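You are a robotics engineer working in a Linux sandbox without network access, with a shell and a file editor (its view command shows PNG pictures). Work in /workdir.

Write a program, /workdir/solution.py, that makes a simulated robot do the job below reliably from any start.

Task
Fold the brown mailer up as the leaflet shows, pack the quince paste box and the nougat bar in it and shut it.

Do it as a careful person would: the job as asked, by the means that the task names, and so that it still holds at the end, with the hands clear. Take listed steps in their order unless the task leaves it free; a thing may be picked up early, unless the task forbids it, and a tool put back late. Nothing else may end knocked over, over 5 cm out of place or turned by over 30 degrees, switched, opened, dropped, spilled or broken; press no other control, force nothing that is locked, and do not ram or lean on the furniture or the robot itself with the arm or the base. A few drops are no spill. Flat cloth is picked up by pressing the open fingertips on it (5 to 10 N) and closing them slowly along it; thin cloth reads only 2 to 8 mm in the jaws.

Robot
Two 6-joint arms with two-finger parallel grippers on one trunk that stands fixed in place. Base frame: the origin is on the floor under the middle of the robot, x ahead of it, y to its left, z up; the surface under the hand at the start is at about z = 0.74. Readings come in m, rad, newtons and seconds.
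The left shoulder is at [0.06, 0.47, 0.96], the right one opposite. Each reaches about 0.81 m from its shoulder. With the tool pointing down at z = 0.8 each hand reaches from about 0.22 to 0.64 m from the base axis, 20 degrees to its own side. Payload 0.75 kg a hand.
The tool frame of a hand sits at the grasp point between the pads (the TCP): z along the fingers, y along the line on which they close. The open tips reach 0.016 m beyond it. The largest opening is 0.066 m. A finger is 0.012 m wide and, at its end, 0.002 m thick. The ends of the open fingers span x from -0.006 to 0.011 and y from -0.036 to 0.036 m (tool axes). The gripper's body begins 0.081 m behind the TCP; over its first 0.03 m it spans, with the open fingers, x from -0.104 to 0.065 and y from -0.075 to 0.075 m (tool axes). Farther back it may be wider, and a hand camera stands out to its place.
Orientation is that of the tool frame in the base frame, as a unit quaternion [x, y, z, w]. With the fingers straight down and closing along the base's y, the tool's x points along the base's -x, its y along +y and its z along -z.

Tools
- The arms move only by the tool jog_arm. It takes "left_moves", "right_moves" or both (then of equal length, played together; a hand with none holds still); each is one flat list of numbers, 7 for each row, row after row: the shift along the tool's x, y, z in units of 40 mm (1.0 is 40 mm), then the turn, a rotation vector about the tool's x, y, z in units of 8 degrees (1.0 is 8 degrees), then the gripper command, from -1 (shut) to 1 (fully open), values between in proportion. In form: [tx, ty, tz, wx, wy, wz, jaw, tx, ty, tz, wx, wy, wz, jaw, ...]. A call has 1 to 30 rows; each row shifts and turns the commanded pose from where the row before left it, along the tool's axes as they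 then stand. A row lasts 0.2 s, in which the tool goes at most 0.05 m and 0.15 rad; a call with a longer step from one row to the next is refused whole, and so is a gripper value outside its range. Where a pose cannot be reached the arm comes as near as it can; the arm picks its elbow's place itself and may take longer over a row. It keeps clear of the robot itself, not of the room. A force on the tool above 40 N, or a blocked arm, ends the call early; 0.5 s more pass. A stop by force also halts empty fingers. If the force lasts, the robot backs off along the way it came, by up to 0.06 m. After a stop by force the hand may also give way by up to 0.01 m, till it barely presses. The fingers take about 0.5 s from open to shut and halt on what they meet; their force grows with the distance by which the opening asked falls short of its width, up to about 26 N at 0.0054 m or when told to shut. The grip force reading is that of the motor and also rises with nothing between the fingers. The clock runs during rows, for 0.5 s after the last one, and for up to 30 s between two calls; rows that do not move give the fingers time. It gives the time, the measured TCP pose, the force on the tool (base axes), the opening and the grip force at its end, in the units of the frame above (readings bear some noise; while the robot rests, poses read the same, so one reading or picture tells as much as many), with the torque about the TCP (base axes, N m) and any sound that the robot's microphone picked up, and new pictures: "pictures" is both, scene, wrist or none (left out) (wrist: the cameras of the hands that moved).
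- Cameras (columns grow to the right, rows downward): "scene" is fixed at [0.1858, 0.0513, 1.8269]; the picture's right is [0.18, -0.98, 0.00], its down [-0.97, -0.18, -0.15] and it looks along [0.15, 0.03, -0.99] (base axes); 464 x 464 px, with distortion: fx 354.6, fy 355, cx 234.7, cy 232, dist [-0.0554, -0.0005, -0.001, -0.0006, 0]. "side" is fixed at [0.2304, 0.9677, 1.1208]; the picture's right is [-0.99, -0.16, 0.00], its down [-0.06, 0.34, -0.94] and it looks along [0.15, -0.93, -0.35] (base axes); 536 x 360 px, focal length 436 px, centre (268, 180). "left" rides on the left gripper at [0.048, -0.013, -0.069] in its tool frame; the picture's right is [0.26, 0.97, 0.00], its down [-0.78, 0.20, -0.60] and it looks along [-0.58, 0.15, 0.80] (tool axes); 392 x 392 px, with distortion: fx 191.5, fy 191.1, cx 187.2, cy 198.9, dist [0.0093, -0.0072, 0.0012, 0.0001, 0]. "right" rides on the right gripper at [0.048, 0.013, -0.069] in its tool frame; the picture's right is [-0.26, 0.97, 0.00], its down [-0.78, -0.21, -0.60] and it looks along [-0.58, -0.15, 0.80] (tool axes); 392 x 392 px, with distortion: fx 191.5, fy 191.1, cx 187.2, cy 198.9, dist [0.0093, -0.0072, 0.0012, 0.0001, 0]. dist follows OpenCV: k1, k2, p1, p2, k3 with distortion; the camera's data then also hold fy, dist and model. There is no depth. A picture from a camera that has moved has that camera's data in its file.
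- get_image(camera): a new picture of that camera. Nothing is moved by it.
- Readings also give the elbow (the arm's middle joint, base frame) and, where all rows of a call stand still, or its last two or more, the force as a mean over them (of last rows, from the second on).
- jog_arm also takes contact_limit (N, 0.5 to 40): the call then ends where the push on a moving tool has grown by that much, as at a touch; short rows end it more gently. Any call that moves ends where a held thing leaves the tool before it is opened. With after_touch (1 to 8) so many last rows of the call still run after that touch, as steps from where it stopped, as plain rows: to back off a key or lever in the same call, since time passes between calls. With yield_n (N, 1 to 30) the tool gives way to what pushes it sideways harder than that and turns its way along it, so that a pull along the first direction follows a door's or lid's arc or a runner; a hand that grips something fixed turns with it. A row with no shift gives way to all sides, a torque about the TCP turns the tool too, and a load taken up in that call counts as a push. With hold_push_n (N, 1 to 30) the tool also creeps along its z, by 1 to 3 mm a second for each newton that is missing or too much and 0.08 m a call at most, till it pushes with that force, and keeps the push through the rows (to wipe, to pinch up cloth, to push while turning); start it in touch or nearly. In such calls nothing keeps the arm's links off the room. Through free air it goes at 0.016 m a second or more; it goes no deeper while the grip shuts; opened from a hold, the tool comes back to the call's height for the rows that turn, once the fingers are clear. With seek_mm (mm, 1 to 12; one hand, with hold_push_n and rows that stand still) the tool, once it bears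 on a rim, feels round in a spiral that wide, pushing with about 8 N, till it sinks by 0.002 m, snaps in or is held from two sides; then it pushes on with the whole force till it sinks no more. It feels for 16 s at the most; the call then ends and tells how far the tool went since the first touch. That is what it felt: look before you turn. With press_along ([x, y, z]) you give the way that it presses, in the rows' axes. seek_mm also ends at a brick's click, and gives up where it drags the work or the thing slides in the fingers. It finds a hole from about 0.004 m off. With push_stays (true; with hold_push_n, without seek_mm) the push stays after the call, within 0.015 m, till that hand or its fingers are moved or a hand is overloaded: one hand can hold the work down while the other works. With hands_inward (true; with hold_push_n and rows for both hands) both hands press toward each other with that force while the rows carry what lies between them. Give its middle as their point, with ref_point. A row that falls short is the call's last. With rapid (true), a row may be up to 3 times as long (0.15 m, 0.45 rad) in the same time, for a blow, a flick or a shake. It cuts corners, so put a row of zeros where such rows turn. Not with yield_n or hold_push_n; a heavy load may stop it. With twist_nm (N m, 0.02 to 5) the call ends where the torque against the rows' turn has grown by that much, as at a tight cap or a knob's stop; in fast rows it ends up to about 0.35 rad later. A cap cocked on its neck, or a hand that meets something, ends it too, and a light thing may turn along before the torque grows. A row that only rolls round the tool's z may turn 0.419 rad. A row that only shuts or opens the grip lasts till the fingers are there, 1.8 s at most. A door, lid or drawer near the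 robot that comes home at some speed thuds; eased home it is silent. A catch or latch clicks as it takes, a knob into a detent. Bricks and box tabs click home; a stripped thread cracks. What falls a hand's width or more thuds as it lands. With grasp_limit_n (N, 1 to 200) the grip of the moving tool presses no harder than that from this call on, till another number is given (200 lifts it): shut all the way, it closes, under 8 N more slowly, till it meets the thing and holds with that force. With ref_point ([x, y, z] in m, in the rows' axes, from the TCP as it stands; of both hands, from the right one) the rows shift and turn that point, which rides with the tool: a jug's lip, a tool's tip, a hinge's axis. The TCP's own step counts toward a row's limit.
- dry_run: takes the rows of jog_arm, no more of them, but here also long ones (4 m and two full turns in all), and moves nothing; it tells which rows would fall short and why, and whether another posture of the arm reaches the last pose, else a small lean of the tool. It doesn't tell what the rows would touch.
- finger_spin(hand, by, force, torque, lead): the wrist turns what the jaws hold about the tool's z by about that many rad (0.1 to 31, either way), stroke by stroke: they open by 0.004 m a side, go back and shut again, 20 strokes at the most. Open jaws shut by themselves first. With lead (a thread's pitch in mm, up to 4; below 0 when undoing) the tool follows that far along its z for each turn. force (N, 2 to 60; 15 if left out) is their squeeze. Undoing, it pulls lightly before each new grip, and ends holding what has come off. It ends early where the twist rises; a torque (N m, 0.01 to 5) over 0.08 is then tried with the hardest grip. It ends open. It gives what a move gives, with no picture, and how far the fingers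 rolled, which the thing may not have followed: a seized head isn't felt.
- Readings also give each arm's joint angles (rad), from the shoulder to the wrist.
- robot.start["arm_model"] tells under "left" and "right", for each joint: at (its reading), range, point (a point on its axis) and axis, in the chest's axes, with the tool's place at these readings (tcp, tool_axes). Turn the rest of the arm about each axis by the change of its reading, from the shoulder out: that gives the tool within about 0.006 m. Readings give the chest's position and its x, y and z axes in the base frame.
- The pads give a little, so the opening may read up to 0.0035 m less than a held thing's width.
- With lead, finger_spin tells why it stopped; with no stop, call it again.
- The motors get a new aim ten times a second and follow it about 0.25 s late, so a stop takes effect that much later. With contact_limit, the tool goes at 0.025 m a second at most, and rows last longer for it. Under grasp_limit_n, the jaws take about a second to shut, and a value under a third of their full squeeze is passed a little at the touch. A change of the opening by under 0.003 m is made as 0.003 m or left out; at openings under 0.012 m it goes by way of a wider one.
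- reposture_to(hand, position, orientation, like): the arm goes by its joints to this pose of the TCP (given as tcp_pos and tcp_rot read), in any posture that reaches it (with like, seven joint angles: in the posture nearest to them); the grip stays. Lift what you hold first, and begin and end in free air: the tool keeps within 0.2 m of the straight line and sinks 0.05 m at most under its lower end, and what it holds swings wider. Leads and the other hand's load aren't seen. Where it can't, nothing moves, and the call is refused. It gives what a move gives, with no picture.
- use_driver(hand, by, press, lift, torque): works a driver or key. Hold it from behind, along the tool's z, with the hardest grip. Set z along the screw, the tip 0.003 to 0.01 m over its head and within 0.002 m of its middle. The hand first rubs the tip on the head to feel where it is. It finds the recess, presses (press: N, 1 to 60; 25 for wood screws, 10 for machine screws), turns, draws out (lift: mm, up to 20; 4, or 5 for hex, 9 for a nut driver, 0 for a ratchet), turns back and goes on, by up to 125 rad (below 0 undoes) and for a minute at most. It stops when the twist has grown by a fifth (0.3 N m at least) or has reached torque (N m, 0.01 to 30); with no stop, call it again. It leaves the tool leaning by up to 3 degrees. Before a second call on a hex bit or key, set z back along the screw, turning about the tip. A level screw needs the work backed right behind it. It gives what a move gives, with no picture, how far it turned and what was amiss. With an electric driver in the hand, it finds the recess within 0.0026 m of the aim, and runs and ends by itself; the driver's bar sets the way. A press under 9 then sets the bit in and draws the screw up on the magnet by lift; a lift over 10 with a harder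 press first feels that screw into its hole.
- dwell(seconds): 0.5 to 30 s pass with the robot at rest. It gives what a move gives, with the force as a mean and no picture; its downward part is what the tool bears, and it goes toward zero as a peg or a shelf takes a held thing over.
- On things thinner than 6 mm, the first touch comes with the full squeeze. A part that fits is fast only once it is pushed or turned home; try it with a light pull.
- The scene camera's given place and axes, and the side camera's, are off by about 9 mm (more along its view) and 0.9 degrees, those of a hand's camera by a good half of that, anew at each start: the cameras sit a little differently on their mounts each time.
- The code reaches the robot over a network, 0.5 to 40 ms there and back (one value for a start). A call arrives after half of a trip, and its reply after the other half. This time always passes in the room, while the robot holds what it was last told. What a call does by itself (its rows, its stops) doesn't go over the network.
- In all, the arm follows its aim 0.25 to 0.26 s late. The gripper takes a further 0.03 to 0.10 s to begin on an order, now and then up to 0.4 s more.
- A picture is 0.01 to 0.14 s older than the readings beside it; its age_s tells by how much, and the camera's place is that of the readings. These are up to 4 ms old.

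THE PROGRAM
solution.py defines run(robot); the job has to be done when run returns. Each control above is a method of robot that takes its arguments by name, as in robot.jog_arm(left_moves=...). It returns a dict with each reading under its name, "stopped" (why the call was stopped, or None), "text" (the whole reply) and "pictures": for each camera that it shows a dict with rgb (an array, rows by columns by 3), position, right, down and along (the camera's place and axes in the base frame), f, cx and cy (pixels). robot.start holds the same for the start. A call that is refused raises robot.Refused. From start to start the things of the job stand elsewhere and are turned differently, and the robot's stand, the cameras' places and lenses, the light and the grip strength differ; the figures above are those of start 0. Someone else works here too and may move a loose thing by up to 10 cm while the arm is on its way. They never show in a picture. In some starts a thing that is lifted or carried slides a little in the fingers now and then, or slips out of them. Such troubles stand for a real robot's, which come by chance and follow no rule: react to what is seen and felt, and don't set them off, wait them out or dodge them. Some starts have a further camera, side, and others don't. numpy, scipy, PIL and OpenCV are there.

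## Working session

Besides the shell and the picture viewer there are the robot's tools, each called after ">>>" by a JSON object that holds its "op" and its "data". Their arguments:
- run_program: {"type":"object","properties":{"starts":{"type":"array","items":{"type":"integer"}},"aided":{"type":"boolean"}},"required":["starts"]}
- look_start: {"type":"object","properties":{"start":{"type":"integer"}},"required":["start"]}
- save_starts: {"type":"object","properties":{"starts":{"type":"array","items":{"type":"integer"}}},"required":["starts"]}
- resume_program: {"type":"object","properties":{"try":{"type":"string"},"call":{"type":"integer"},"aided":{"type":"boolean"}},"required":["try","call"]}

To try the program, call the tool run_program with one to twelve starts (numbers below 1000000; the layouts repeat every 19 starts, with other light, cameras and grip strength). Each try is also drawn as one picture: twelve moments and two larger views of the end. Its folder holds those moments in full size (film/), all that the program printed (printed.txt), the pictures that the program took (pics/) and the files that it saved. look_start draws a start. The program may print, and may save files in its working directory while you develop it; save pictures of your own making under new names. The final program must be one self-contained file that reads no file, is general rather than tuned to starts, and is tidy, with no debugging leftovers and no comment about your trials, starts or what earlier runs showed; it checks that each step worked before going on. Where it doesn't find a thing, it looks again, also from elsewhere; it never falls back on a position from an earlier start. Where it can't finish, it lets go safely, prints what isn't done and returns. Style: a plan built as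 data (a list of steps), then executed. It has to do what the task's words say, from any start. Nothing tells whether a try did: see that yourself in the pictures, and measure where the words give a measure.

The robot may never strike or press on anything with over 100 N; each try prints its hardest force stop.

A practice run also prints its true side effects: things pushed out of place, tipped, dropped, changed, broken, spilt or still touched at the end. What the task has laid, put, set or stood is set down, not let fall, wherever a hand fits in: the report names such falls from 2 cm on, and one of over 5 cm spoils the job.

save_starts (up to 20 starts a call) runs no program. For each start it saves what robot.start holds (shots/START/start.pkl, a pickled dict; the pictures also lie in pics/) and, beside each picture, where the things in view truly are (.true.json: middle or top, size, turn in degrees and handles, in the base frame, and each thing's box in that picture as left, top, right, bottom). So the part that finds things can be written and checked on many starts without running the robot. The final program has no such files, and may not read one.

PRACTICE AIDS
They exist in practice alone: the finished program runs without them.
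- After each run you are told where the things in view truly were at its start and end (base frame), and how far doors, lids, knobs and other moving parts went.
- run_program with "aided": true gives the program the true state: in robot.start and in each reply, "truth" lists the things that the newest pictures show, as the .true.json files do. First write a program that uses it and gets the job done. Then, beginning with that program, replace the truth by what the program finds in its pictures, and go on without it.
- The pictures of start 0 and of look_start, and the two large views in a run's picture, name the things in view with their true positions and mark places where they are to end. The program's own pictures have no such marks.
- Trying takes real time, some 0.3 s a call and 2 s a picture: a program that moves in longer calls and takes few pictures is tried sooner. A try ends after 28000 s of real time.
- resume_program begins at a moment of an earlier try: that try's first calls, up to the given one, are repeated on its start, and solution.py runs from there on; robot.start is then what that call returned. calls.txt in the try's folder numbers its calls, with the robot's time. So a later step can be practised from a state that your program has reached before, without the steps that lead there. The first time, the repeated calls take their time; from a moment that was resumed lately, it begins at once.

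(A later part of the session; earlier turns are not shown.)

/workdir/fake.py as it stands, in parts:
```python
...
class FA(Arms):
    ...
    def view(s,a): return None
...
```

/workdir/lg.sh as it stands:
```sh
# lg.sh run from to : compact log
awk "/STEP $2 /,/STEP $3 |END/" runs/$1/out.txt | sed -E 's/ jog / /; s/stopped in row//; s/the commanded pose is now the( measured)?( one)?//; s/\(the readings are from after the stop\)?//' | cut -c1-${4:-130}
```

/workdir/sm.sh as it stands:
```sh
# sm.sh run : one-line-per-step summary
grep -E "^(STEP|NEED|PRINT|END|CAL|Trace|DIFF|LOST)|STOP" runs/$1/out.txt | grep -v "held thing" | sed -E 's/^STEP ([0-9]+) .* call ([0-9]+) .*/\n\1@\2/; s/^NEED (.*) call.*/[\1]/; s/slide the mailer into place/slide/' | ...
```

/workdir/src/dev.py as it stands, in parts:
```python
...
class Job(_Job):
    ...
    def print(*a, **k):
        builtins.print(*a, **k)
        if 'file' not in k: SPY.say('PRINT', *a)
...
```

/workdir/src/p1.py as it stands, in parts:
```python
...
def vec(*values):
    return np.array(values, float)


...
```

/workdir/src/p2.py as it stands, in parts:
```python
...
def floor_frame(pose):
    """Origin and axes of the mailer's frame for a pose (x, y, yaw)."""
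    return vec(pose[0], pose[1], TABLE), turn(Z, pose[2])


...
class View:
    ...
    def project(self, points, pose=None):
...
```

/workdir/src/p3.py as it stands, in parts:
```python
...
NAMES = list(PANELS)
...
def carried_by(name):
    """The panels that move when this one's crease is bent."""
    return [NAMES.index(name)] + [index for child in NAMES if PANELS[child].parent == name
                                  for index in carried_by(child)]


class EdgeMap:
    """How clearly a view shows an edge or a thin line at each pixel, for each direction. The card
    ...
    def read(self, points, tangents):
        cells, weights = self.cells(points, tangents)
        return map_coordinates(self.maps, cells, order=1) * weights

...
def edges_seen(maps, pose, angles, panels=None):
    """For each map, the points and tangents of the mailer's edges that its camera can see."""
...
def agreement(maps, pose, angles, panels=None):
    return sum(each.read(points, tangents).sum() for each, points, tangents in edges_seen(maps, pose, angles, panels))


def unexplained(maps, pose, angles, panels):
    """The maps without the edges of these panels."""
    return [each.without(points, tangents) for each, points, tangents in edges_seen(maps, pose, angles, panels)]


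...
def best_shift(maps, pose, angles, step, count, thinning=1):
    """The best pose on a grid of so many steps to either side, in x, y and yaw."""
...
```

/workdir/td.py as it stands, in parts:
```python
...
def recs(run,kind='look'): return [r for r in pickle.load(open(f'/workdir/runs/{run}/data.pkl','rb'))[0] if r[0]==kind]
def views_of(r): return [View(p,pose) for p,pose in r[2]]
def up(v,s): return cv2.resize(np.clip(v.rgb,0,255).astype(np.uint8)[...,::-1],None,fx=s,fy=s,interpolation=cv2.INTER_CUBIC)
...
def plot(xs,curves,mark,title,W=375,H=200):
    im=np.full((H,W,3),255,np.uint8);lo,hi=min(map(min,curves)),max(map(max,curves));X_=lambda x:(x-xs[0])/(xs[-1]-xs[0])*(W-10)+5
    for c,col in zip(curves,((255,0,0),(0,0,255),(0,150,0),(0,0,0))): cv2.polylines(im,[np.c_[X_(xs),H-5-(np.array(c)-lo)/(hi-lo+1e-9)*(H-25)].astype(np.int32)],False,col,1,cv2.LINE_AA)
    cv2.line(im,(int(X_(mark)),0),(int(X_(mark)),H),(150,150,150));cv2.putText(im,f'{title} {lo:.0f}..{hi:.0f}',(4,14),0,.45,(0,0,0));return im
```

>>> {"op": "run_program", "data": {"starts": [4,8,10,13], "aided": true}}

```text
start 4: the program ran to its end; ended at 1587 s after 672 calls; force stops 0; side effects: none; picture: runs/058_start4/film.png
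truly, at the start (base frame, m): brown mailer middle [0.348, 0.12, 0.741], turned -90.0 degrees; quince paste box middle [0.422, -0.29, 0.749], turned -168.0 degrees; brown mailer inside top [0.352, 0.12, 0.743], turned -90.0 degrees; nougat bar middle [0.378, 0.492, 0.749], turned -165.0 degrees; brown mailer right wall top middle [0.348, -0.04, 0.741], turned to 0.0 degrees (shut 90.0, open 0.0); brown mailer right outer wall middle [0.348, -0.005, 0.741], turned to -0.0 degrees (shut 90.0, open 0.0); brown mailer right inner wall middle [0.348, -0.074, 0.741], turned to 0.0 degrees (shut 90.0, open 0.0); brown mailer right back ear middle [0.435, 0.005, 0.741], turned to 0.0 degrees (shut 90.0, open 0.0); brown mailer right front ear middle [0.261, 0.005, 0.741], turned to -0.0 degrees (shut 90.0, open 0.0); brown mailer back wall middle [0.436, 0.12, 0.741], turned to -0.0 degrees (shut 90.0, open 0.0); brown mailer right lid wing middle [0.523, 0.015, 0.741], turned to 0.0 degrees (shut 90.0, open 0.0); brown mailer front wall middle [0.26, 0.12, 0.741], turned to 0.0 degrees (shut 90.0, open 0.0); brown mailer left inner wall middle [0.348, 0.314, 0.741], turned to 0.0 degrees (shut 90.0, open 0.0); brown mailer lid middle [0.522, 0.12, 0.741], turned to -0.0 degrees (shut 90.0, open 0.0); brown mailer left wall top middle [0.348, 0.28, 0.741], turned to 0.0 degrees (shut 90.0, open 0.0); brown mailer left back ear middle [0.435, 0.235, 0.741], turned to 0.0 degrees (shut 90.0, open 0.0)
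truly, at the end (base frame, m): brown mailer middle [0.34, 0.046, 0.742], turned -84.0 degrees; quince paste box middle [0.363, 0.049, 0.752], turned -84.0 degrees; brown mailer inside top [0.344, 0.047, 0.743], turned -84.0 degrees; nougat bar middle [0.312, 0.043, 0.752], turned 97.0 degrees; brown mailer left lid wing middle [0.357, 0.137, 0.856], turned to 73.0 degrees (shut 90.0, open 0.0); brown mailer right lid wing middle [0.374, -0.034, 0.856], turned to 87.5 degrees (shut 90.0, open 0.0); brown mailer left wall top middle [0.331, 0.136, 0.804], turned to 95.0 degrees (shut 90.0, open 0.0); brown mailer right wall top middle [0.35, -0.044, 0.804], turned to 94.9 degrees (shut 90.0, open 0.0); brown mailer tuck flap middle [0.356, 0.048, 0.926], turned to 56.3 degrees (shut 90.0, open 0.0); brown mailer left back ear middle [0.361, 0.139, 0.771], turned to 89.5 degrees (shut 90.0, open 0.0); brown mailer left outer wall middle [0.33, 0.139, 0.773], turned to 89.6 degrees (shut 90.0, open 0.0); brown mailer right back ear middle [0.381, -0.04, 0.771], turned to 89.5 degrees (shut 90.0, open 0.0); brown mailer right outer wall middle [0.351, -0.047, 0.773], turned to 89.6 degrees (shut 90.0, open 0.0); brown mailer left inner wall middle [0.331, 0.132, 0.773], turned to 84.8 degrees (shut 90.0, open 0.0); brown mailer lid middle [0.388, 0.051, 0.859], turned to 6.6 degrees (shut 90.0, open 0.0); brown mailer right inner wall middle [0.35, -0.04, 0.773], turned to 85.3 degrees (shut 90.0, open 0.0)
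truly, parts that move: brown mailer right wall top turns from 90 (shut) to 0 (open) degrees: 0 at the start, -0.2 to 94.9 on the way, 94.9 at the end; brown mailer right outer wall turns from 90 (shut) to 0 (open) degrees: -0 at the start, -0.1 to 90.4 on the way, 89.6 at the end; brown mailer right inner wall turns from 90 (shut) to 0 (open) degrees: 0 at the start, 0 to 110.3 on the way, 85.3 at the end; brown mailer right back ear turns from 90 (shut) to 0 (open) degrees: 0 at the start, -44.4 to 144.8 on the way, 89.5 at the end; brown mailer right front ear turns from 90 (shut) to 0 (open) degrees: -0 at the start, -50.1 to 145.6 on the way, 89.5 at the end; brown mailer back wall turns from 90 (shut) to 0 (open) degrees: -0 at the start, -0.1 to 162.8 on the way, 90.9 at the end; brown mailer right lid wing turns from 90 (shut) to 0 (open) degrees: 0 at the start, -0.5 to 152 on the way, 87.5 at the end; brown mailer front wall turns from 90 (shut) to 0 (open) degrees: 0 at the start, 0 to 152.5 on the way, 89.6 at the end
shut the lid: the fingers are stuck
shut the lid: the fingers are stuck
shut the lid: the fingers are stuck
shut the lid: the fingers are stuck
Stopped: 4 attempts to shut the lid have failed. Not done: shut the lid

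start 8: the program ran to its end; ended at 1418 s after 600 calls; force stops 1, the hardest at 40 N; side effects: none; picture: runs/058_start8/film.png
truly, at the start (base frame, m): brown mailer middle [0.298, -0.03, 0.741], turned -90.0 degrees; quince paste box middle [0.371, -0.422, 0.749], turned -34.0 degrees; brown mailer inside top [0.302, -0.03, 0.743], turned -90.0 degrees; nougat bar middle [0.309, 0.357, 0.749], turned -95.0 degrees; brown mailer right back ear middle [0.385, -0.145, 0.741], turned to 0.0 degrees (shut 90.0, open 0.0); brown mailer right outer wall middle [0.298, -0.155, 0.741], turned to -0.0 degrees (shut 90.0, open 0.0); brown mailer right wall top middle [0.298, -0.19, 0.741], turned to 0.0 degrees (shut 90.0, open 0.0); brown mailer right lid wing middle [0.473, -0.135, 0.741], turned to 0.0 degrees (shut 90.0, open 0.0); brown mailer right inner wall middle [0.298, -0.224, 0.741], turned to 0.0 degrees (shut 90.0, open 0.0); brown mailer back wall middle [0.386, -0.03, 0.741], turned to -0.0 degrees (shut 90.0, open 0.0); brown mailer lid middle [0.472, -0.03, 0.741], turned to -0.0 degrees (shut 90.0, open 0.0); brown mailer right front ear middle [0.211, -0.145, 0.741], turned to -0.0 degrees (shut 90.0, open 0.0); brown mailer left outer wall middle [0.298, 0.095, 0.741], turned to -0.0 degrees (shut 90.0, open 0.0); brown mailer left wall top middle [0.298, 0.13, 0.741], turned to 0.0 degrees (shut 90.0, open 0.0); brown mailer left front ear middle [0.211, 0.085, 0.741], turned to -0.0 degrees (shut 90.0, open 0.0); brown mailer front wall middle [0.21, -0.03, 0.741], turned to 0.0 degrees (shut 90.0, open 0.0)
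truly, at the end (base frame, m): brown mailer middle [0.374, -0.025, 0.741], turned -95.0 degrees; quince paste box middle [0.371, -0.422, 0.749], turned -34.0 degrees; brown mailer inside top [0.378, -0.026, 0.743], turned -95.0 degrees; nougat bar middle [0.309, 0.357, 0.749], turned -95.0 degrees; brown mailer right lid wing middle [0.461, -0.139, 0.843], turned to 9.4 degrees (shut 90.0, open 0.0); brown mailer left lid wing middle [0.483, 0.07, 0.84], turned to 0.2 degrees (shut 90.0, open 0.0); brown mailer right wall top middle [0.362, -0.159, 0.793], turned to 34.0 degrees (shut 90.0, open 0.0); brown mailer right inner wall middle [0.364, -0.131, 0.807], turned to 75.7 degrees (shut 90.0, open 0.0); brown mailer left wall top middle [0.383, 0.065, 0.804], turned to 92.0 degrees (shut 90.0, open 0.0); brown mailer right outer wall middle [0.364, -0.139, 0.766], turned to 49.4 degrees (shut 90.0, open 0.0); brown mailer right back ear middle [0.397, -0.119, 0.772], turned to 86.3 degrees (shut 90.0, open 0.0); brown mailer left back ear middle [0.414, 0.062, 0.772], turned to 89.5 degrees (shut 90.0, open 0.0); brown mailer left outer wall middle [0.383, 0.068, 0.773], turned to 89.6 degrees (shut 90.0, open 0.0); brown mailer left inner wall middle [0.382, 0.061, 0.773], turned to 87.4 degrees (shut 90.0, open 0.0); brown mailer left front ear middle [0.351, 0.067, 0.772], turned to 89.5 degrees (shut 90.0, open 0.0); brown mailer right front ear middle [0.334, -0.114, 0.772], turned to 85.8 degrees (shut 90.0, open 0.0)
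truly, parts that move: brown mailer right back ear turns from 90 (shut) to 0 (open) degrees: 0 at the start, -78.8 to 145 on the way, 86.3 at the end; brown mailer right outer wall turns from 90 (shut) to 0 (open) degrees: -0 at the start, -0.1 to 90.5 on the way, 49.4 at the end; brown mailer right wall top turns from 90 (shut) to 0 (open) degrees: 0 at the start, 0 to 61.2 on the way, 34 at the end; brown mailer right lid wing turns from 90 (shut) to 0 (open) degrees: 0 at the start, -0.5 to 45.6 on the way, 9.4 at the end; brown mailer right inner wall turns from 90 (shut) to 0 (open) degrees: 0 at the start, 0 to 126.3 on the way, 75.7 at the end; brown mailer back wall turns from 90 (shut) to 0 (open) degrees: -0 at the start, -0.1 to 162.9 on the way, 89.8 at the end; brown mailer lid turns from 90 (shut) to 0 (open) degrees: -0 at the start, -86.7 to 0.1 on the way, -50.4 at the end; brown mailer right front ear turns from 90 (shut) to 0 (open) degrees: -0 at the start, -48.7 to 142.7 on the way, 85.8 at the end
slide the mailer into place: stopped in row 4 (right hand): the force on the tool passed its limit at 40 N (the readings are from after the stop); the commanded pose is now the measured one
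Stopped: 4 attempts to roll a side wall in have failed. Not done: roll a side wall in; fold a wing in; fold a wing in; pack the quince paste box; pack the nougat bar; fold the tuck flap; shut the lid

start 10: the program ran to its end; ended at 1689 s after 716 calls; force stops 0; side effects: none; picture: runs/058_start10/film.png
truly, at the start (base frame, m): brown mailer middle [0.296, 0.059, 0.741], turned -92.0 degrees; quince paste box middle [0.353, -0.299, 0.749], turned -26.0 degrees; brown mailer inside top [0.3, 0.059, 0.743], turned -92.0 degrees; nougat bar middle [0.336, 0.449, 0.749], turned 114.0 degrees; brown mailer right back ear middle [0.379, -0.059, 0.741], turned to 0.0 degrees (shut 90.0, open 0.0); brown mailer right outer wall middle [0.292, -0.066, 0.741], turned to -0.0 degrees (shut 90.0, open 0.0); brown mailer right wall top middle [0.291, -0.101, 0.741], turned to 0.0 degrees (shut 90.0, open 0.0); brown mailer right inner wall middle [0.29, -0.135, 0.741], turned to 0.0 degrees (shut 90.0, open 0.0); brown mailer right lid wing middle [0.468, -0.052, 0.741], turned to 0.0 degrees (shut 90.0, open 0.0); brown mailer back wall middle [0.384, 0.056, 0.741], turned to -0.0 degrees (shut 90.0, open 0.0); brown mailer right front ear middle [0.206, -0.053, 0.741], turned to -0.0 degrees (shut 90.0, open 0.0); brown mailer lid middle [0.471, 0.053, 0.741], turned to -0.0 degrees (shut 90.0, open 0.0); brown mailer front wall middle [0.209, 0.062, 0.741], turned to 0.0 degrees (shut 90.0, open 0.0); brown mailer left back ear middle [0.387, 0.171, 0.741], turned to 0.0 degrees (shut 90.0, open 0.0); brown mailer left wall top middle [0.302, 0.219, 0.741], turned to 0.0 degrees (shut 90.0, open 0.0); brown mailer left outer wall middle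 [0.301, 0.184, 0.741], turned to -0.0 degrees (shut 90.0, open 0.0)
truly, at the end (base frame, m): brown mailer middle [0.344, 0.031, 0.742], turned -72.0 degrees; quince paste box middle [0.368, 0.037, 0.752], turned 108.0 degrees; brown mailer inside top [0.348, 0.033, 0.743], turned -72.0 degrees; nougat bar middle [0.317, 0.023, 0.752], turned 108.0 degrees; brown mailer left lid wing middle [0.342, 0.118, 0.856], turned to 88.3 degrees (shut 90.0, open 0.0); brown mailer right lid wing middle [0.394, -0.04, 0.856], turned to 87.3 degrees (shut 90.0, open 0.0); brown mailer left wall top middle [0.316, 0.117, 0.805], turned to 89.5 degrees (shut 90.0, open 0.0); brown mailer right wall top middle [0.372, -0.054, 0.804], turned to 95.0 degrees (shut 90.0, open 0.0); brown mailer tuck flap middle [0.358, 0.036, 0.923], turned to 60.7 degrees (shut 90.0, open 0.0); brown mailer left back ear middle [0.345, 0.127, 0.771], turned to 89.5 degrees (shut 90.0, open 0.0); brown mailer left outer wall middle [0.315, 0.12, 0.773], turned to 89.6 degrees (shut 90.0, open 0.0); brown mailer lid middle [0.39, 0.046, 0.859], turned to 6.6 degrees (shut 90.0, open 0.0); brown mailer left inner wall middle [0.317, 0.114, 0.774], turned to 89.9 degrees (shut 90.0, open 0.0); brown mailer right back ear middle [0.402, -0.045, 0.771], turned to 89.5 degrees (shut 90.0, open 0.0); brown mailer right outer wall middle [0.373, -0.057, 0.773], turned to 89.6 degrees (shut 90.0, open 0.0); brown mailer right inner wall middle [0.371, -0.051, 0.773], turned to 84.9 degrees (shut 90.0, open 0.0)
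truly, parts that move: brown mailer right back ear turns from 90 (shut) to 0 (open) degrees: 0 at the start, -44.3 to 143.8 on the way, 89.5 at the end; brown mailer right outer wall turns from 90 (shut) to 0 (open) degrees: -0 at the start, -0.1 to 90.4 on the way, 89.6 at the end; brown mailer right wall top turns from 90 (shut) to 0 (open) degrees: 0 at the start, -0.4 to 99.4 on the way, 95 at the end; brown mailer right inner wall turns from 90 (shut) to 0 (open) degrees: 0 at the start, -0.1 to 109.8 on the way, 84.9 at the end; brown mailer right lid wing turns from 90 (shut) to 0 (open) degrees: 0 at the start, -0.6 to 152.3 on the way, 87.3 at the end; brown mailer back wall turns from 90 (shut) to 0 (open) degrees: -0 at the start, -0.1 to 162.8 on the way, 91.1 at the end; brown mailer right front ear turns from 90 (shut) to 0 (open) degrees: -0 at the start, -56.3 to 142.8 on the way, 89.5 at the end; brown mailer lid turns from 90 (shut) to 0 (open) degrees: -0 at the start, -88.3 to 25.1 on the way, 6.6 at the end
shut the lid: the fingers are stuck
shut the lid: the fingers are stuck
shut the lid: the fingers are stuck
shut the lid: the fingers are stuck
Stopped: 4 attempts to shut the lid have failed. Not done: shut the lid

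start 13: the program ran to its end; ended at 1440 s after 576 calls; force stops 0; side effects: none; picture: runs/058_start13/film.png
truly, at the start (base frame, m): brown mailer middle [0.294, -0.036, 0.741], turned -94.0 degrees; quince paste box middle [0.335, -0.431, 0.749], turned -78.0 degrees; brown mailer inside top [0.298, -0.037, 0.743], turned -94.0 degrees; nougat bar middle [0.313, 0.366, 0.749], turned 90.0 degrees; brown mailer left wall top middle [0.305, 0.123, 0.741], turned to 0.0 degrees (shut 90.0, open 0.0); brown mailer left inner wall middle [0.307, 0.157, 0.741], turned to 0.0 degrees (shut 90.0, open 0.0); brown mailer left outer wall middle [0.303, 0.088, 0.741], turned to -0.0 degrees (shut 90.0, open 0.0); brown mailer right inner wall middle [0.281, -0.23, 0.741], turned to 0.0 degrees (shut 90.0, open 0.0); brown mailer right wall top middle [0.284, -0.196, 0.741], turned to 0.0 degrees (shut 90.0, open 0.0); brown mailer right back ear middle [0.373, -0.157, 0.741], turned to 0.0 degrees (shut 90.0, open 0.0); brown mailer left back ear middle [0.389, 0.073, 0.741], turned to 0.0 degrees (shut 90.0, open 0.0); brown mailer right outer wall middle [0.286, -0.161, 0.741], turned to -0.0 degrees (shut 90.0, open 0.0); brown mailer left front ear middle [0.216, 0.084, 0.741], turned to -0.0 degrees (shut 90.0, open 0.0); brown mailer right lid wing middle [0.462, -0.153, 0.741], turned to 0.0 degrees (shut 90.0, open 0.0); brown mailer left lid wing middle [0.476, 0.057, 0.741], turned to 0.0 degrees (shut 90.0, open 0.0); brown mailer right front ear middle [0.2, -0.145, 0.741], turned to -0.0 degrees (shut 90.0, open 0.0)
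truly, at the end (base frame, m): brown mailer middle [0.378, -0.007, 0.741], turned -97.0 degrees; quince paste box middle [0.335, -0.431, 0.749], turned -78.0 degrees; brown mailer inside top [0.382, -0.007, 0.743], turned -97.0 degrees; nougat bar middle [0.313, 0.366, 0.749], turned 90.0 degrees; brown mailer right lid wing middle [0.458, -0.122, 0.846], turned to 10.8 degrees (shut 90.0, open 0.0); brown mailer left lid wing middle [0.467, 0.065, 0.86], turned to 91.3 degrees (shut 90.0, open 0.0); brown mailer left wall top middle [0.388, 0.083, 0.804], turned to 91.2 degrees (shut 90.0, open 0.0); brown mailer right wall top middle [0.367, -0.096, 0.804], turned to 90.9 degrees (shut 90.0, open 0.0); brown mailer right back ear middle [0.398, -0.1, 0.772], turned to 89.5 degrees (shut 90.0, open 0.0); brown mailer left back ear middle [0.419, 0.079, 0.772], turned to 89.5 degrees (shut 90.0, open 0.0); brown mailer left outer wall middle [0.389, 0.086, 0.773], turned to 89.6 degrees (shut 90.0, open 0.0); brown mailer right outer wall middle [0.367, -0.099, 0.773], turned to 89.6 degrees (shut 90.0, open 0.0); brown mailer left inner wall middle [0.388, 0.079, 0.773], turned to 88.2 degrees (shut 90.0, open 0.0); brown mailer right inner wall middle [0.368, -0.092, 0.773], turned to 88.5 degrees (shut 90.0, open 0.0); brown mailer left front ear middle [0.357, 0.087, 0.772], turned to 89.5 degrees (shut 90.0, open 0.0); brown mailer right front ear middle [0.336, -0.092, 0.772], turned to 89.5 degrees (shut 90.0, open 0.0)
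truly, parts that move: brown mailer left wall top turns from 90 (shut) to 0 (open) degrees: 0 at the start, -0.2 to 99.3 on the way, 91.2 at the end; brown mailer left inner wall turns from 90 (shut) to 0 (open) degrees: 0 at the start, -0.1 to 109.3 on the way, 88.2 at the end; brown mailer left outer wall turns from 90 (shut) to 0 (open) degrees: -0 at the start, -0.1 to 90.6 on the way, 89.6 at the end; brown mailer right inner wall turns from 90 (shut) to 0 (open) degrees: 0 at the start, 0 to 107.8 on the way, 88.5 at the end; brown mailer right wall top turns from 90 (shut) to 0 (open) degrees: 0 at the start, -0.1 to 99.5 on the way, 90.9 at the end; brown mailer right back ear turns from 90 (shut) to 0 (open) degrees: 0 at the start, -78.8 to 145 on the way, 89.5 at the end; brown mailer left back ear turns from 90 (shut) to 0 (open) degrees: 0 at the start, -44.4 to 145.7 on the way, 89.5 at the end; brown mailer right outer wall turns from 90 (shut) to 0 (open) degrees: -0 at the start, -0.1 to 90.4 on the way, 89.6 at the end
Stopped: 4 attempts to fold a wing in have failed. Not done: fold a wing in; fold a wing in; pack the quince paste box; pack the nougat bar; fold the tuck flap; shut the lid
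```

```bash
cd /workdir && for n in 4 8 10 13; do sh sm.sh 058_start$n; done
```

```text
 0@0 CAL [350.9 115.6  -0.5] true [348. 120.   0.]  1@56  2@76  3@84 [slide] [raise a wing]  4@136 [slide] [raise the front wall] DIFF [ 0.4  0.2 -0.3] T=8/0 DIFF [-0.6  0.2 -0.3] T=6/0  5@182 DIFF [-0.6  1.2  0.3] B=90/95  6@204 [slide] DIFF [-0.   0.1 -0.2] T=6/0 DIFF [-0.5  0.1 -0.4] T=6/0  7@238  8@261 [set the walls upright] [raise a side wall] DIFF [0.9 0.6 0.2] T=6/0  9@346 [raise a side wall] DIFF [ 0.9  2.1 -0.8] T=6/0 DIFF [0.4 1.1 0.4] T=8/0  10@413 DIFF [4.  0.7 0.8] T=-4/0 wL=107/76  11@452 [slide] DIFF [1.5 1.6 0.5] wL=99/76  12@497 [slide]  13@530  14@552 DIFF [0.6 2.  0.2] tL=86/95 iL=91/85  15@576 PRINT shut the lid: the fingers are stuck DIFF [-0.3  1.4  0.4] wL=82/76 tL=86/95 iL=91/85 PRINT shut the lid: the fingers are stuck DIFF [-0.4  1.4 -0.2] wL=83/75 tL=86/95 iL=91/85 wR=92/87 PRINT shut the lid: the fingers are stuck DIFF [0.8 1.3 0.6] wL=80/74 tL=86/95 iL=91/85 tR=90/95 iR=91/85 PRINT shut the lid: the fingers are stuck DIFF [0.5 1.3 0.4] wL=80/73 tL=86/95 iL=91/85 tR=90/95 iR=91/85 PRINT Stopped: 4 attempts to shut the lid have failed. Not done: shut the lid END 672 1586.9 261.882523072 
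 0@0 CAL [297.6 -28.2   0.4] true [298. -30.   0.]  1@56  2@64  3@92 [slide]   97 211s jog R[53,2,3] e[-20.9,-12.6,1.4] F11 w66 STOP stopped in row 4 (right hand): the force on the tool passed its limit at 40 N (the reading dP[ PRINT slide: stopped in row 4 (right hand): the force on the tool passed its limit at 40 N (the readings are from after the stop); the commanded pose  [raise a wing]  4@158 [slide] [raise the front wall]  5@222 [slide]  6@256 DIFF [-0.5  0.1 -0.2] T=-6/0  7@278 DIFF [-1.  -0.4 -0.2] T=-6/0  8@300 [set the walls upright] DIFF [-1.   0.6 -0.2] T=-6/0 [raise a side wall] DIFF [ 0.   2.1 -0.6] tL=87/92  9@388 [raise a side wall] DIFF [-2.   1.6  0.4] tL=87/92 DIFF [-1.   0.6 -0.4] tL=87/92 tR=56/32 iR=46/72 DIFF [-2.   0.6 -0.4] tL=87/92 tR=56/33 iR=48/72 DIFF [-1.5  0.6  0.6] tL=87/92 tR=55/34 iR=50/72 DIFF [-1.   0.6 -0.4] tL=87/92 tR=56/34 iR=52/76 PRINT Stopped: 4 attempts to roll a side wall in have failed. Not done: roll a side wall in; fold a wing in; fold a wing in; pack the quince paste box END 600 1417.6 229.653659805 
 0@0 CAL [294.3  57.7  -2.3] true [296.  59.  -2.]  1@56  2@76  3@84 [slide] [raise a wing]  4@136 [slide] [raise the front wall] DIFF [-1.6 -0.3  0.4] T=-4/0  5@182 DIFF [-1.1 -0.3  0.4] B=90/95  6@204 [slide]  7@238  8@260 [set the walls upright] [raise a side wall]  9@345 [raise a side wall]  10@410  11@435 DIFF [-2.1 -1.3 -0.3] wR=9/87 DIFF [-2.1 -1.8 -1.7] wL=78/89 wR=0/80 [slide] DIFF [-1.6 -1.3  0.4] wR=0/80 DIFF [-2.1 -0.8 -0.5] wR=0/80 DIFF [-0.6 -0.7  0.5] wR=98/80  12@527 [slide] DIFF [-1.6 -0.9  0.1] wR=88/80 DIFF [-2.1 -1.4  0.5] wR=87/80  13@573  14@595 DIFF [-1.6 -0.9  0.7] wR=93/86 tR=88/95  15@620 PRINT shut the lid: the fingers are stuck DIFF [-1.4 -1.5  0.5] wR=93/87 tR=88/95 PRINT shut the lid: the fingers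 are stuck DIFF [-2.2 -1.1 -0.3] wR=93/86 tR=88/95 PRINT shut the lid: the fingers are stuck DIFF [-1.1 -0.7 -0.1] wR=93/87 tR=88/95 PRINT shut the lid: the fingers are stuck DIFF [-0.7 -0.4  0.3] wR=94/87 tR=88/95 PRINT Stopped: 4 attempts to shut the lid have failed. Not done: shut the lid END 716 1688.9 261.903296508 
 0@0 CAL [294.4 -33.1  -3.8] true [294. -36.  -4.]  1@56  2@64  3@92 [slide] [raise a wing]  4@143 [slide] [raise the front wall] DIFF [-1.4  0.2 -0.4] T=-4/0 DIFF [-1.4 -0.3  0.2] T=-4/0 DIFF [-1.4 -0.3 -0.6] T=-6/0  5@206 [slide] DIFF [-1.4 -0.7  0.4] T=-6/0 DIFF [-1.4 -0.7 -0.2] T=-6/0  6@239 DIFF [-1.4  0.3 -0.4] T=-6/0  7@262 DIFF [-1.9 -0.3 -0.6] T=-6/0  8@285 [set the walls upright] [raise a side wall]  9@373 [raise a side wall]  10@438 DIFF [-3.9 -0.3  1.8] wL=43/78 wR=20/10 [slide] DIFF [-1.9 -0.8  0.4] wL=59/78 DIFF [-3.9  1.2  1.4] wL=43/84 wR=19/11 [slide] DIFF [-2.4  0.7  0.1] wL=39/82 DIFF [-1.3 -0.3 -0.5] wL=39/82 DIFF [-2.3 -0.8  0.3] wL=39/81 DIFF [-2.3 -0.8  0.5] wL=37/91 PRINT Stopped: 4 attempts to fold a wing in have failed. Not done: fold a wing in; fold a wing in; pack the quince paste box; pack the nougat bar; fol END 576 1439.7 242.202666123 
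```

```bash
cd /workdir && sh lg.sh 058_start10 14 15 110 | grep -v " rep " | sed -n '1,8p'; sh lg.sh 058_start10 15 16 110 | grep -v " rep " | sed -n '1,17p'; sh lg.sh 058_start4 15 16 110 | grep -v " rep " | sed -n '2,15p'
```

```text
STEP 14 fold the tuck flap call 595 t=1455
  596 1461s R[-16,-143,103] e[-0.7,-0.7,-0.7] F3 w30 dP[2, 1, 0] | 
  597 1462s R[-15,-109,54] e[-0.0,-1.0,-0.1] F6 w30 dP[2, 1, 0] | 
  598 1464s R[-13,-95,54] e[2.3,-1.7,-0.1] F6 w30 | 
  599 1465s R[-14,-105,79] e[0.7,-0.3,-1.4] F7 w30 dP[2, -2, 0] | 
  600 1466s R[-16,-93,80] e[-0.7,-1.0,-2.1] F3 w30 dP[2, -2, 0] | 
  601 1466s R[-14,-92,81] e[0.8,0.0,-0.9] F5 w30 dP[2, -2, 0] | 
  602 1468s R[-13,-88,70] e[1.9,0.2,-1.2] F17 w30 dP[2, -2, 0] | 
STEP 15 shut the lid call 620 t=1526
  621 1536s R[-15,-144,102] e[-0.0,-0.9,-1.6] F2 w30 | 
  622 1538s R[-17,-110,54] e[-1.7,-1.8,0.0] F6 w30 | 
  623 1539s R[-14,-94,53] e[0.8,-0.6,-0.6] F6 w30 dP[2, 3, -1] | 
  624 1540s R[-15,-105,79] e[-0.0,-0.3,-0.6] F7 w30 dP[2, -2, -1] | 
  625 1541s R[-13,-92,85] e[1.8,0.1,3.8] F5 w30 dP[2, -2, -1] | 
  626 1542s R[-13,-91,86] e[2.3,0.7,4.2] F5 w30 dP[2, -2, -1] | 
  627 1544s R[-14,-87,70] e[1.3,1.3,-1.5] F20 w30 dP[2, -2, -1] | 
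  628 1545s L[44,162,227] e[-1.3,1.6,-1.3] F5 w45 dP[2, -2, -1] | 
  629 1547s L[53,-29,216] e[-1.9,1.3,-2.7] F8 w45 dP[2, -2, -1] | 
  630 1548s L[53,-32,197] e[-2.3,-1.6,-1.5] F3 w45 dP[2, -2, -1] | 
  631 1551s L[3,-29,172] e[-0.6,0.5,1.7] F9 w45 dP[2, -2, -1] | L=23 T=63
  632 1553s L[-7,-31,158] e[5.0,-0.5,8.0] F10 w45 dP[2, -2, -1] | T=81
  633 1554s L[-3,-30,148] e[14.0,-0.4,15.0] F10 w45 dP[2, -2, -1] | T=98
PRINT shut the lid: the fingers are stuck
  634 1556s L[-18,-3,191] e[2.0,-0.4,0.7] F8 w59 | L=7 T=59
  635 1557s L[-18,-2,191] e[2.0,0.0,0.8] F8 w59 | 
  577 1429s R[-15,-142,103] e[-0.3,0.4,-1.2] F2 w30 dP[-1, -2, 0] | 
  578 1430s R[-15,-107,54] e[0.3,0.4,-0.5] F5 w30 dP[-1, -2, 0] | 
  579 1432s R[-14,-95,52] e[1.1,-1.7,-1.9] F7 w30 | 
  580 1433s R[-15,-105,80] e[0.2,-0.5,0.0] F6 w30 dP[-1, -3, 0] | 
  581 1434s R[-15,-92,81] e[0.0,-0.8,-0.7] F5 w30 dP[-1, -3, 0] | 
  582 1435s R[-15,-92,81] e[0.5,-0.2,-0.8] F5 w30 dP[-1, -3, 0] | 
  583 1437s R[-16,-88,71] e[-0.6,0.6,-0.9] F19 w30 dP[-1, -3, 0] | 
  584 1438s L[49,160,230] e[0.8,-0.2,-0.1] F4 w45 dP[-1, -3, 0] | 
  585 1440s L[59,-30,218] e[1.3,0.0,-1.5] F9 w45 dP[-1, -3, 0] | 
  586 1441s L[59,-31,199] e[1.1,-0.5,-0.8] F3 w45 dP[-1, -3, 0] | 
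  587 1444s L[5,-30,172] e[1.0,0.0,1.7] F10 w45 dP[-1, -3, 0] | L=22 T=61
  588 1446s L[-6,-29,157] e[5.6,0.8,6.8] F10 w45 dP[-1, -3, 0] | T=82
  589 1447s L[-5,-29,150] e[12.6,1.0,16.7] F12 w45 dP[-1, -2, 0] | T=95
PRINT shut the lid: the fingers are stuck
```

```bash
cd /workdir && for r in 058_start4 058_start13 058_start10; do sh lg.sh $r 10 11 100 | grep -v " rep " | sed -n '4,19p' | awk '/SEEN/{exit} {print}'; echo; done
```

```text
  416 1022s R[-6,-19,4] e[-1.1,1.1,1.8] F31 w0 | 
  417 1023s R[-6,-19,4] e[-1.2,1.1,1.9] F28 w0 | 
  418 1026s L[118,183,143] e[1.1,0.1,0.0] F6 w43 | 
  419 1028s L[99,107,108] e[-0.1,0.9,1.3] F6 w43 | 
  420 1030s L[101,106,108] e[1.8,-0.6,1.6] F6 w2 | wL=13
  421 1034s L[89,80,123] e[1.7,-1.2,1.0] F6 w2 | L=-52 wL=91
  422 1042s dwe | 
  423 1044s L[91,96,120] e[0.9,-0.7,1.3] F6 w2 | wL=55
  424 1047s L[84,130,172] e[1.6,0.8,-0.2] F7 w23 | wL=52
  425 1049s L[99,160,114] e[2.0,0.1,0.3] F5 w31 | 
  426 1056s L[91,51,119] e[-7.1,21.1,7.5] F7 w42 | L=-48 wL=132
  427 1060s L[98,25,116] e[-0.3,-5.4,4.0] F10 w37 | L=-52 wL=136
  428 1070s dwe | wL=140
  429 1074s L[87,174,126] e[0.0,-0.6,0.1] F6 w64 | wL=83
  430 1076s R[-7,-19,155] e[-1.8,0.6,3.2] F3 w0 | L=-49
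  431 1079s L[50,215,215] e[-0.1,-0.1,-0.4] F7 w64 R[49,-214,216] e[-0.6,0.6,1.1] F7 w66 | 

  441 1092s R[-4,-20,4] e[1.2,-0.0,1.6] F31 w0 | 
  442 1093s R[-4,-20,4] e[1.2,-0.0,1.6] F28 w0 | 
  443 1096s L[130,186,128] e[-0.3,1.0,-1.0] F9 w43 | 
  444 1097s L[102,107,103] e[-1.4,0.3,-1.9] F8 w43 | 
  445 1099s L[103,107,102] e[-0.7,-0.3,-2.3] F10 w2 | 
  446 1104s L[86,80,122] e[-0.6,-1.2,-1.1] F9 w2 | wL=90
  447 1112s dwe | 
  448 1114s L[89,96,119] e[-0.9,-0.8,-0.7] F9 w2 | wL=55
  449 1117s L[78,130,174] e[0.0,-0.0,0.5] F7 w23 | wL=52
  450 1119s L[96,160,115] e[-0.2,0.1,-0.5] F5 w31 | 
  451 1126s L[89,51,120] e[-8.8,21.0,5.7] F8 w42 | wL=131 L=-45
  452 1130s L[95,24,115] e[-3.1,-6.2,1.5] F10 w36 | wL=138 L=-50
  453 1140s dwe dP[0, 3, -1] | wL=144
  454 1143s L[85,175,127] e[-0.5,-0.0,-0.3] F7 w64 dP[0, 3, -1] | wL=84
  455 1146s R[-7,-18,153] e[-1.8,2.0,1.0] F3 w0 | 
  456 1149s L[50,216,215] e[-0.2,0.6,-0.1] F5 w64 R[52,-214,214] e[2.5,0.6,-0.7] F7 w66 | 

  413 1008s R[-9,-20,3] e[-4.0,-0.4,1.5] F28 w0 dP[2, 2, 0] | 
  414 1008s R[-9,-20,4] e[-4.0,-0.4,1.6] F25 w0 dP[2, 2, 0] | 
  415 1011s L[119,184,139] e[-0.3,0.3,-1.8] F7 w43 dP[2, 2, 0] | 
  416 1012s L[101,105,108] e[1.0,-1.9,-0.1] F6 w43 dP[2, 2, 0] | 
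  417 1014s L[102,104,107] e[2.4,-2.3,-0.9] F9 w2 dP[2, 2, 0] | 
  418 1019s L[86,82,122] e[0.5,1.3,-2.0] F9 w2 dP[2, 3, 0] | wL=91
  419 1026s dwe dP[2, 3, 0] | 
  420 1029s L[89,96,120] e[-0.2,-0.3,-0.5] F8 w2 dP[2, 3, 0] | wL=55
  421 1031s L[77,131,174] e[-0.4,1.2,0.8] F6 w23 dP[2, 3, 0] | wL=52
  422 1033s L[97,161,114] e[1.3,1.1,-1.3] F5 w31 dP[2, 3, 0] | 
  423 1040s L[90,50,120] e[-7.1,20.4,5.5] F8 w42 dP[2, 3, 0] | wL=133
  424 1043s L[95,27,116] e[-2.1,-3.0,2.4] F1 w33 STOP  12 (left hand): the held thing left the tool;
  425 1044s L[96,28,114] e[-1.0,-2.2,-0.1] F3 w27 R[-9,-20,4] e[-3.9,0.5,1.9] F5 w0 STOP  2 (left ha
  426 1045s L[95,29,113] e[-2.5,-1.5,-0.6] F9 w27 R[-9,-19,3] e[-4.0,0.8,1.4] F25 w0 dP[2, 4, 0] | 
  427 1056s dwe dP[2, 4, 0] | 
  428 1059s L[83,174,129] e[-1.8,-1.2,0.7] F7 w64 dP[2, 4, 0] | wL=89
```

```bash
cd /workdir && export OMP_NUM_THREADS=1 && cat > t6.py <<'E'
exec(open('td.py').read())
rows=[]
for run,step,name in (('058_start13',10,('wing',1)),('058_start10',11,('wing',-1)),('058_start4',10,('wing',1))):
    r=[r for r in recs(run) if r[1][0]==step and name in r[5]][0]; A=r[6][1]; M=[EdgeMap(v) for v in views_of(r)]
    pose=best_shift(M,r[6][0],A,.5,6); print(pose-r[6][0],r[7][0]-r[6][0],A[name],r[7][1][name])
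    pan=carried_by(name); U=unexplained(M,pose,A,[i for i in range(len(NAMES)) if i not in pan])
    xs=np.arange(-10,112,2.); cur=[[agreement([m],pose,{**A,name:x},pan) for x in xs] for m in U]
    out=[]
    for (m,p,t),s in zip(edges_seen(M,pose,A),(2.6,2.6,6)):
        im=up(m.view,s); pp=[q for q in edges_seen([m],pose,A,pan)][0][1]
        for q in (m.view.project(pp[::2])+.5)*s-.5: cv2.circle(im,tuple(np.round(q*8).astype(int).tolist()),7,(0,0,255),-1,cv2.LINE_AA,3)
        c=(m.view.project(floor_frame(pose)[0]+vec(90,name[1]*70,110))+.5)*s;x,y=np.clip(c-190,0,np.array(im.shape[1::-1])-380).astype(int); out.append(im[y:y+380,x:x+380])
    rows.append(np.hstack(out+[plot(xs,cur+[np.sum(cur,0)],A[name],run,380,380)]))
cv2.imwrite('v.png',np.vstack(rows))
E
python t6.py
```

```text
[-2.  -0.5  0.6] [-2.4 -0.7  0.6] 83.5 84.0
[-1.5 -1.  -0.4] [-2.1 -1.3 -0.3] 87.3 9.0
[0.  0.5 0.2] [0.4 1.6 0.2] 82.5 85.0
```

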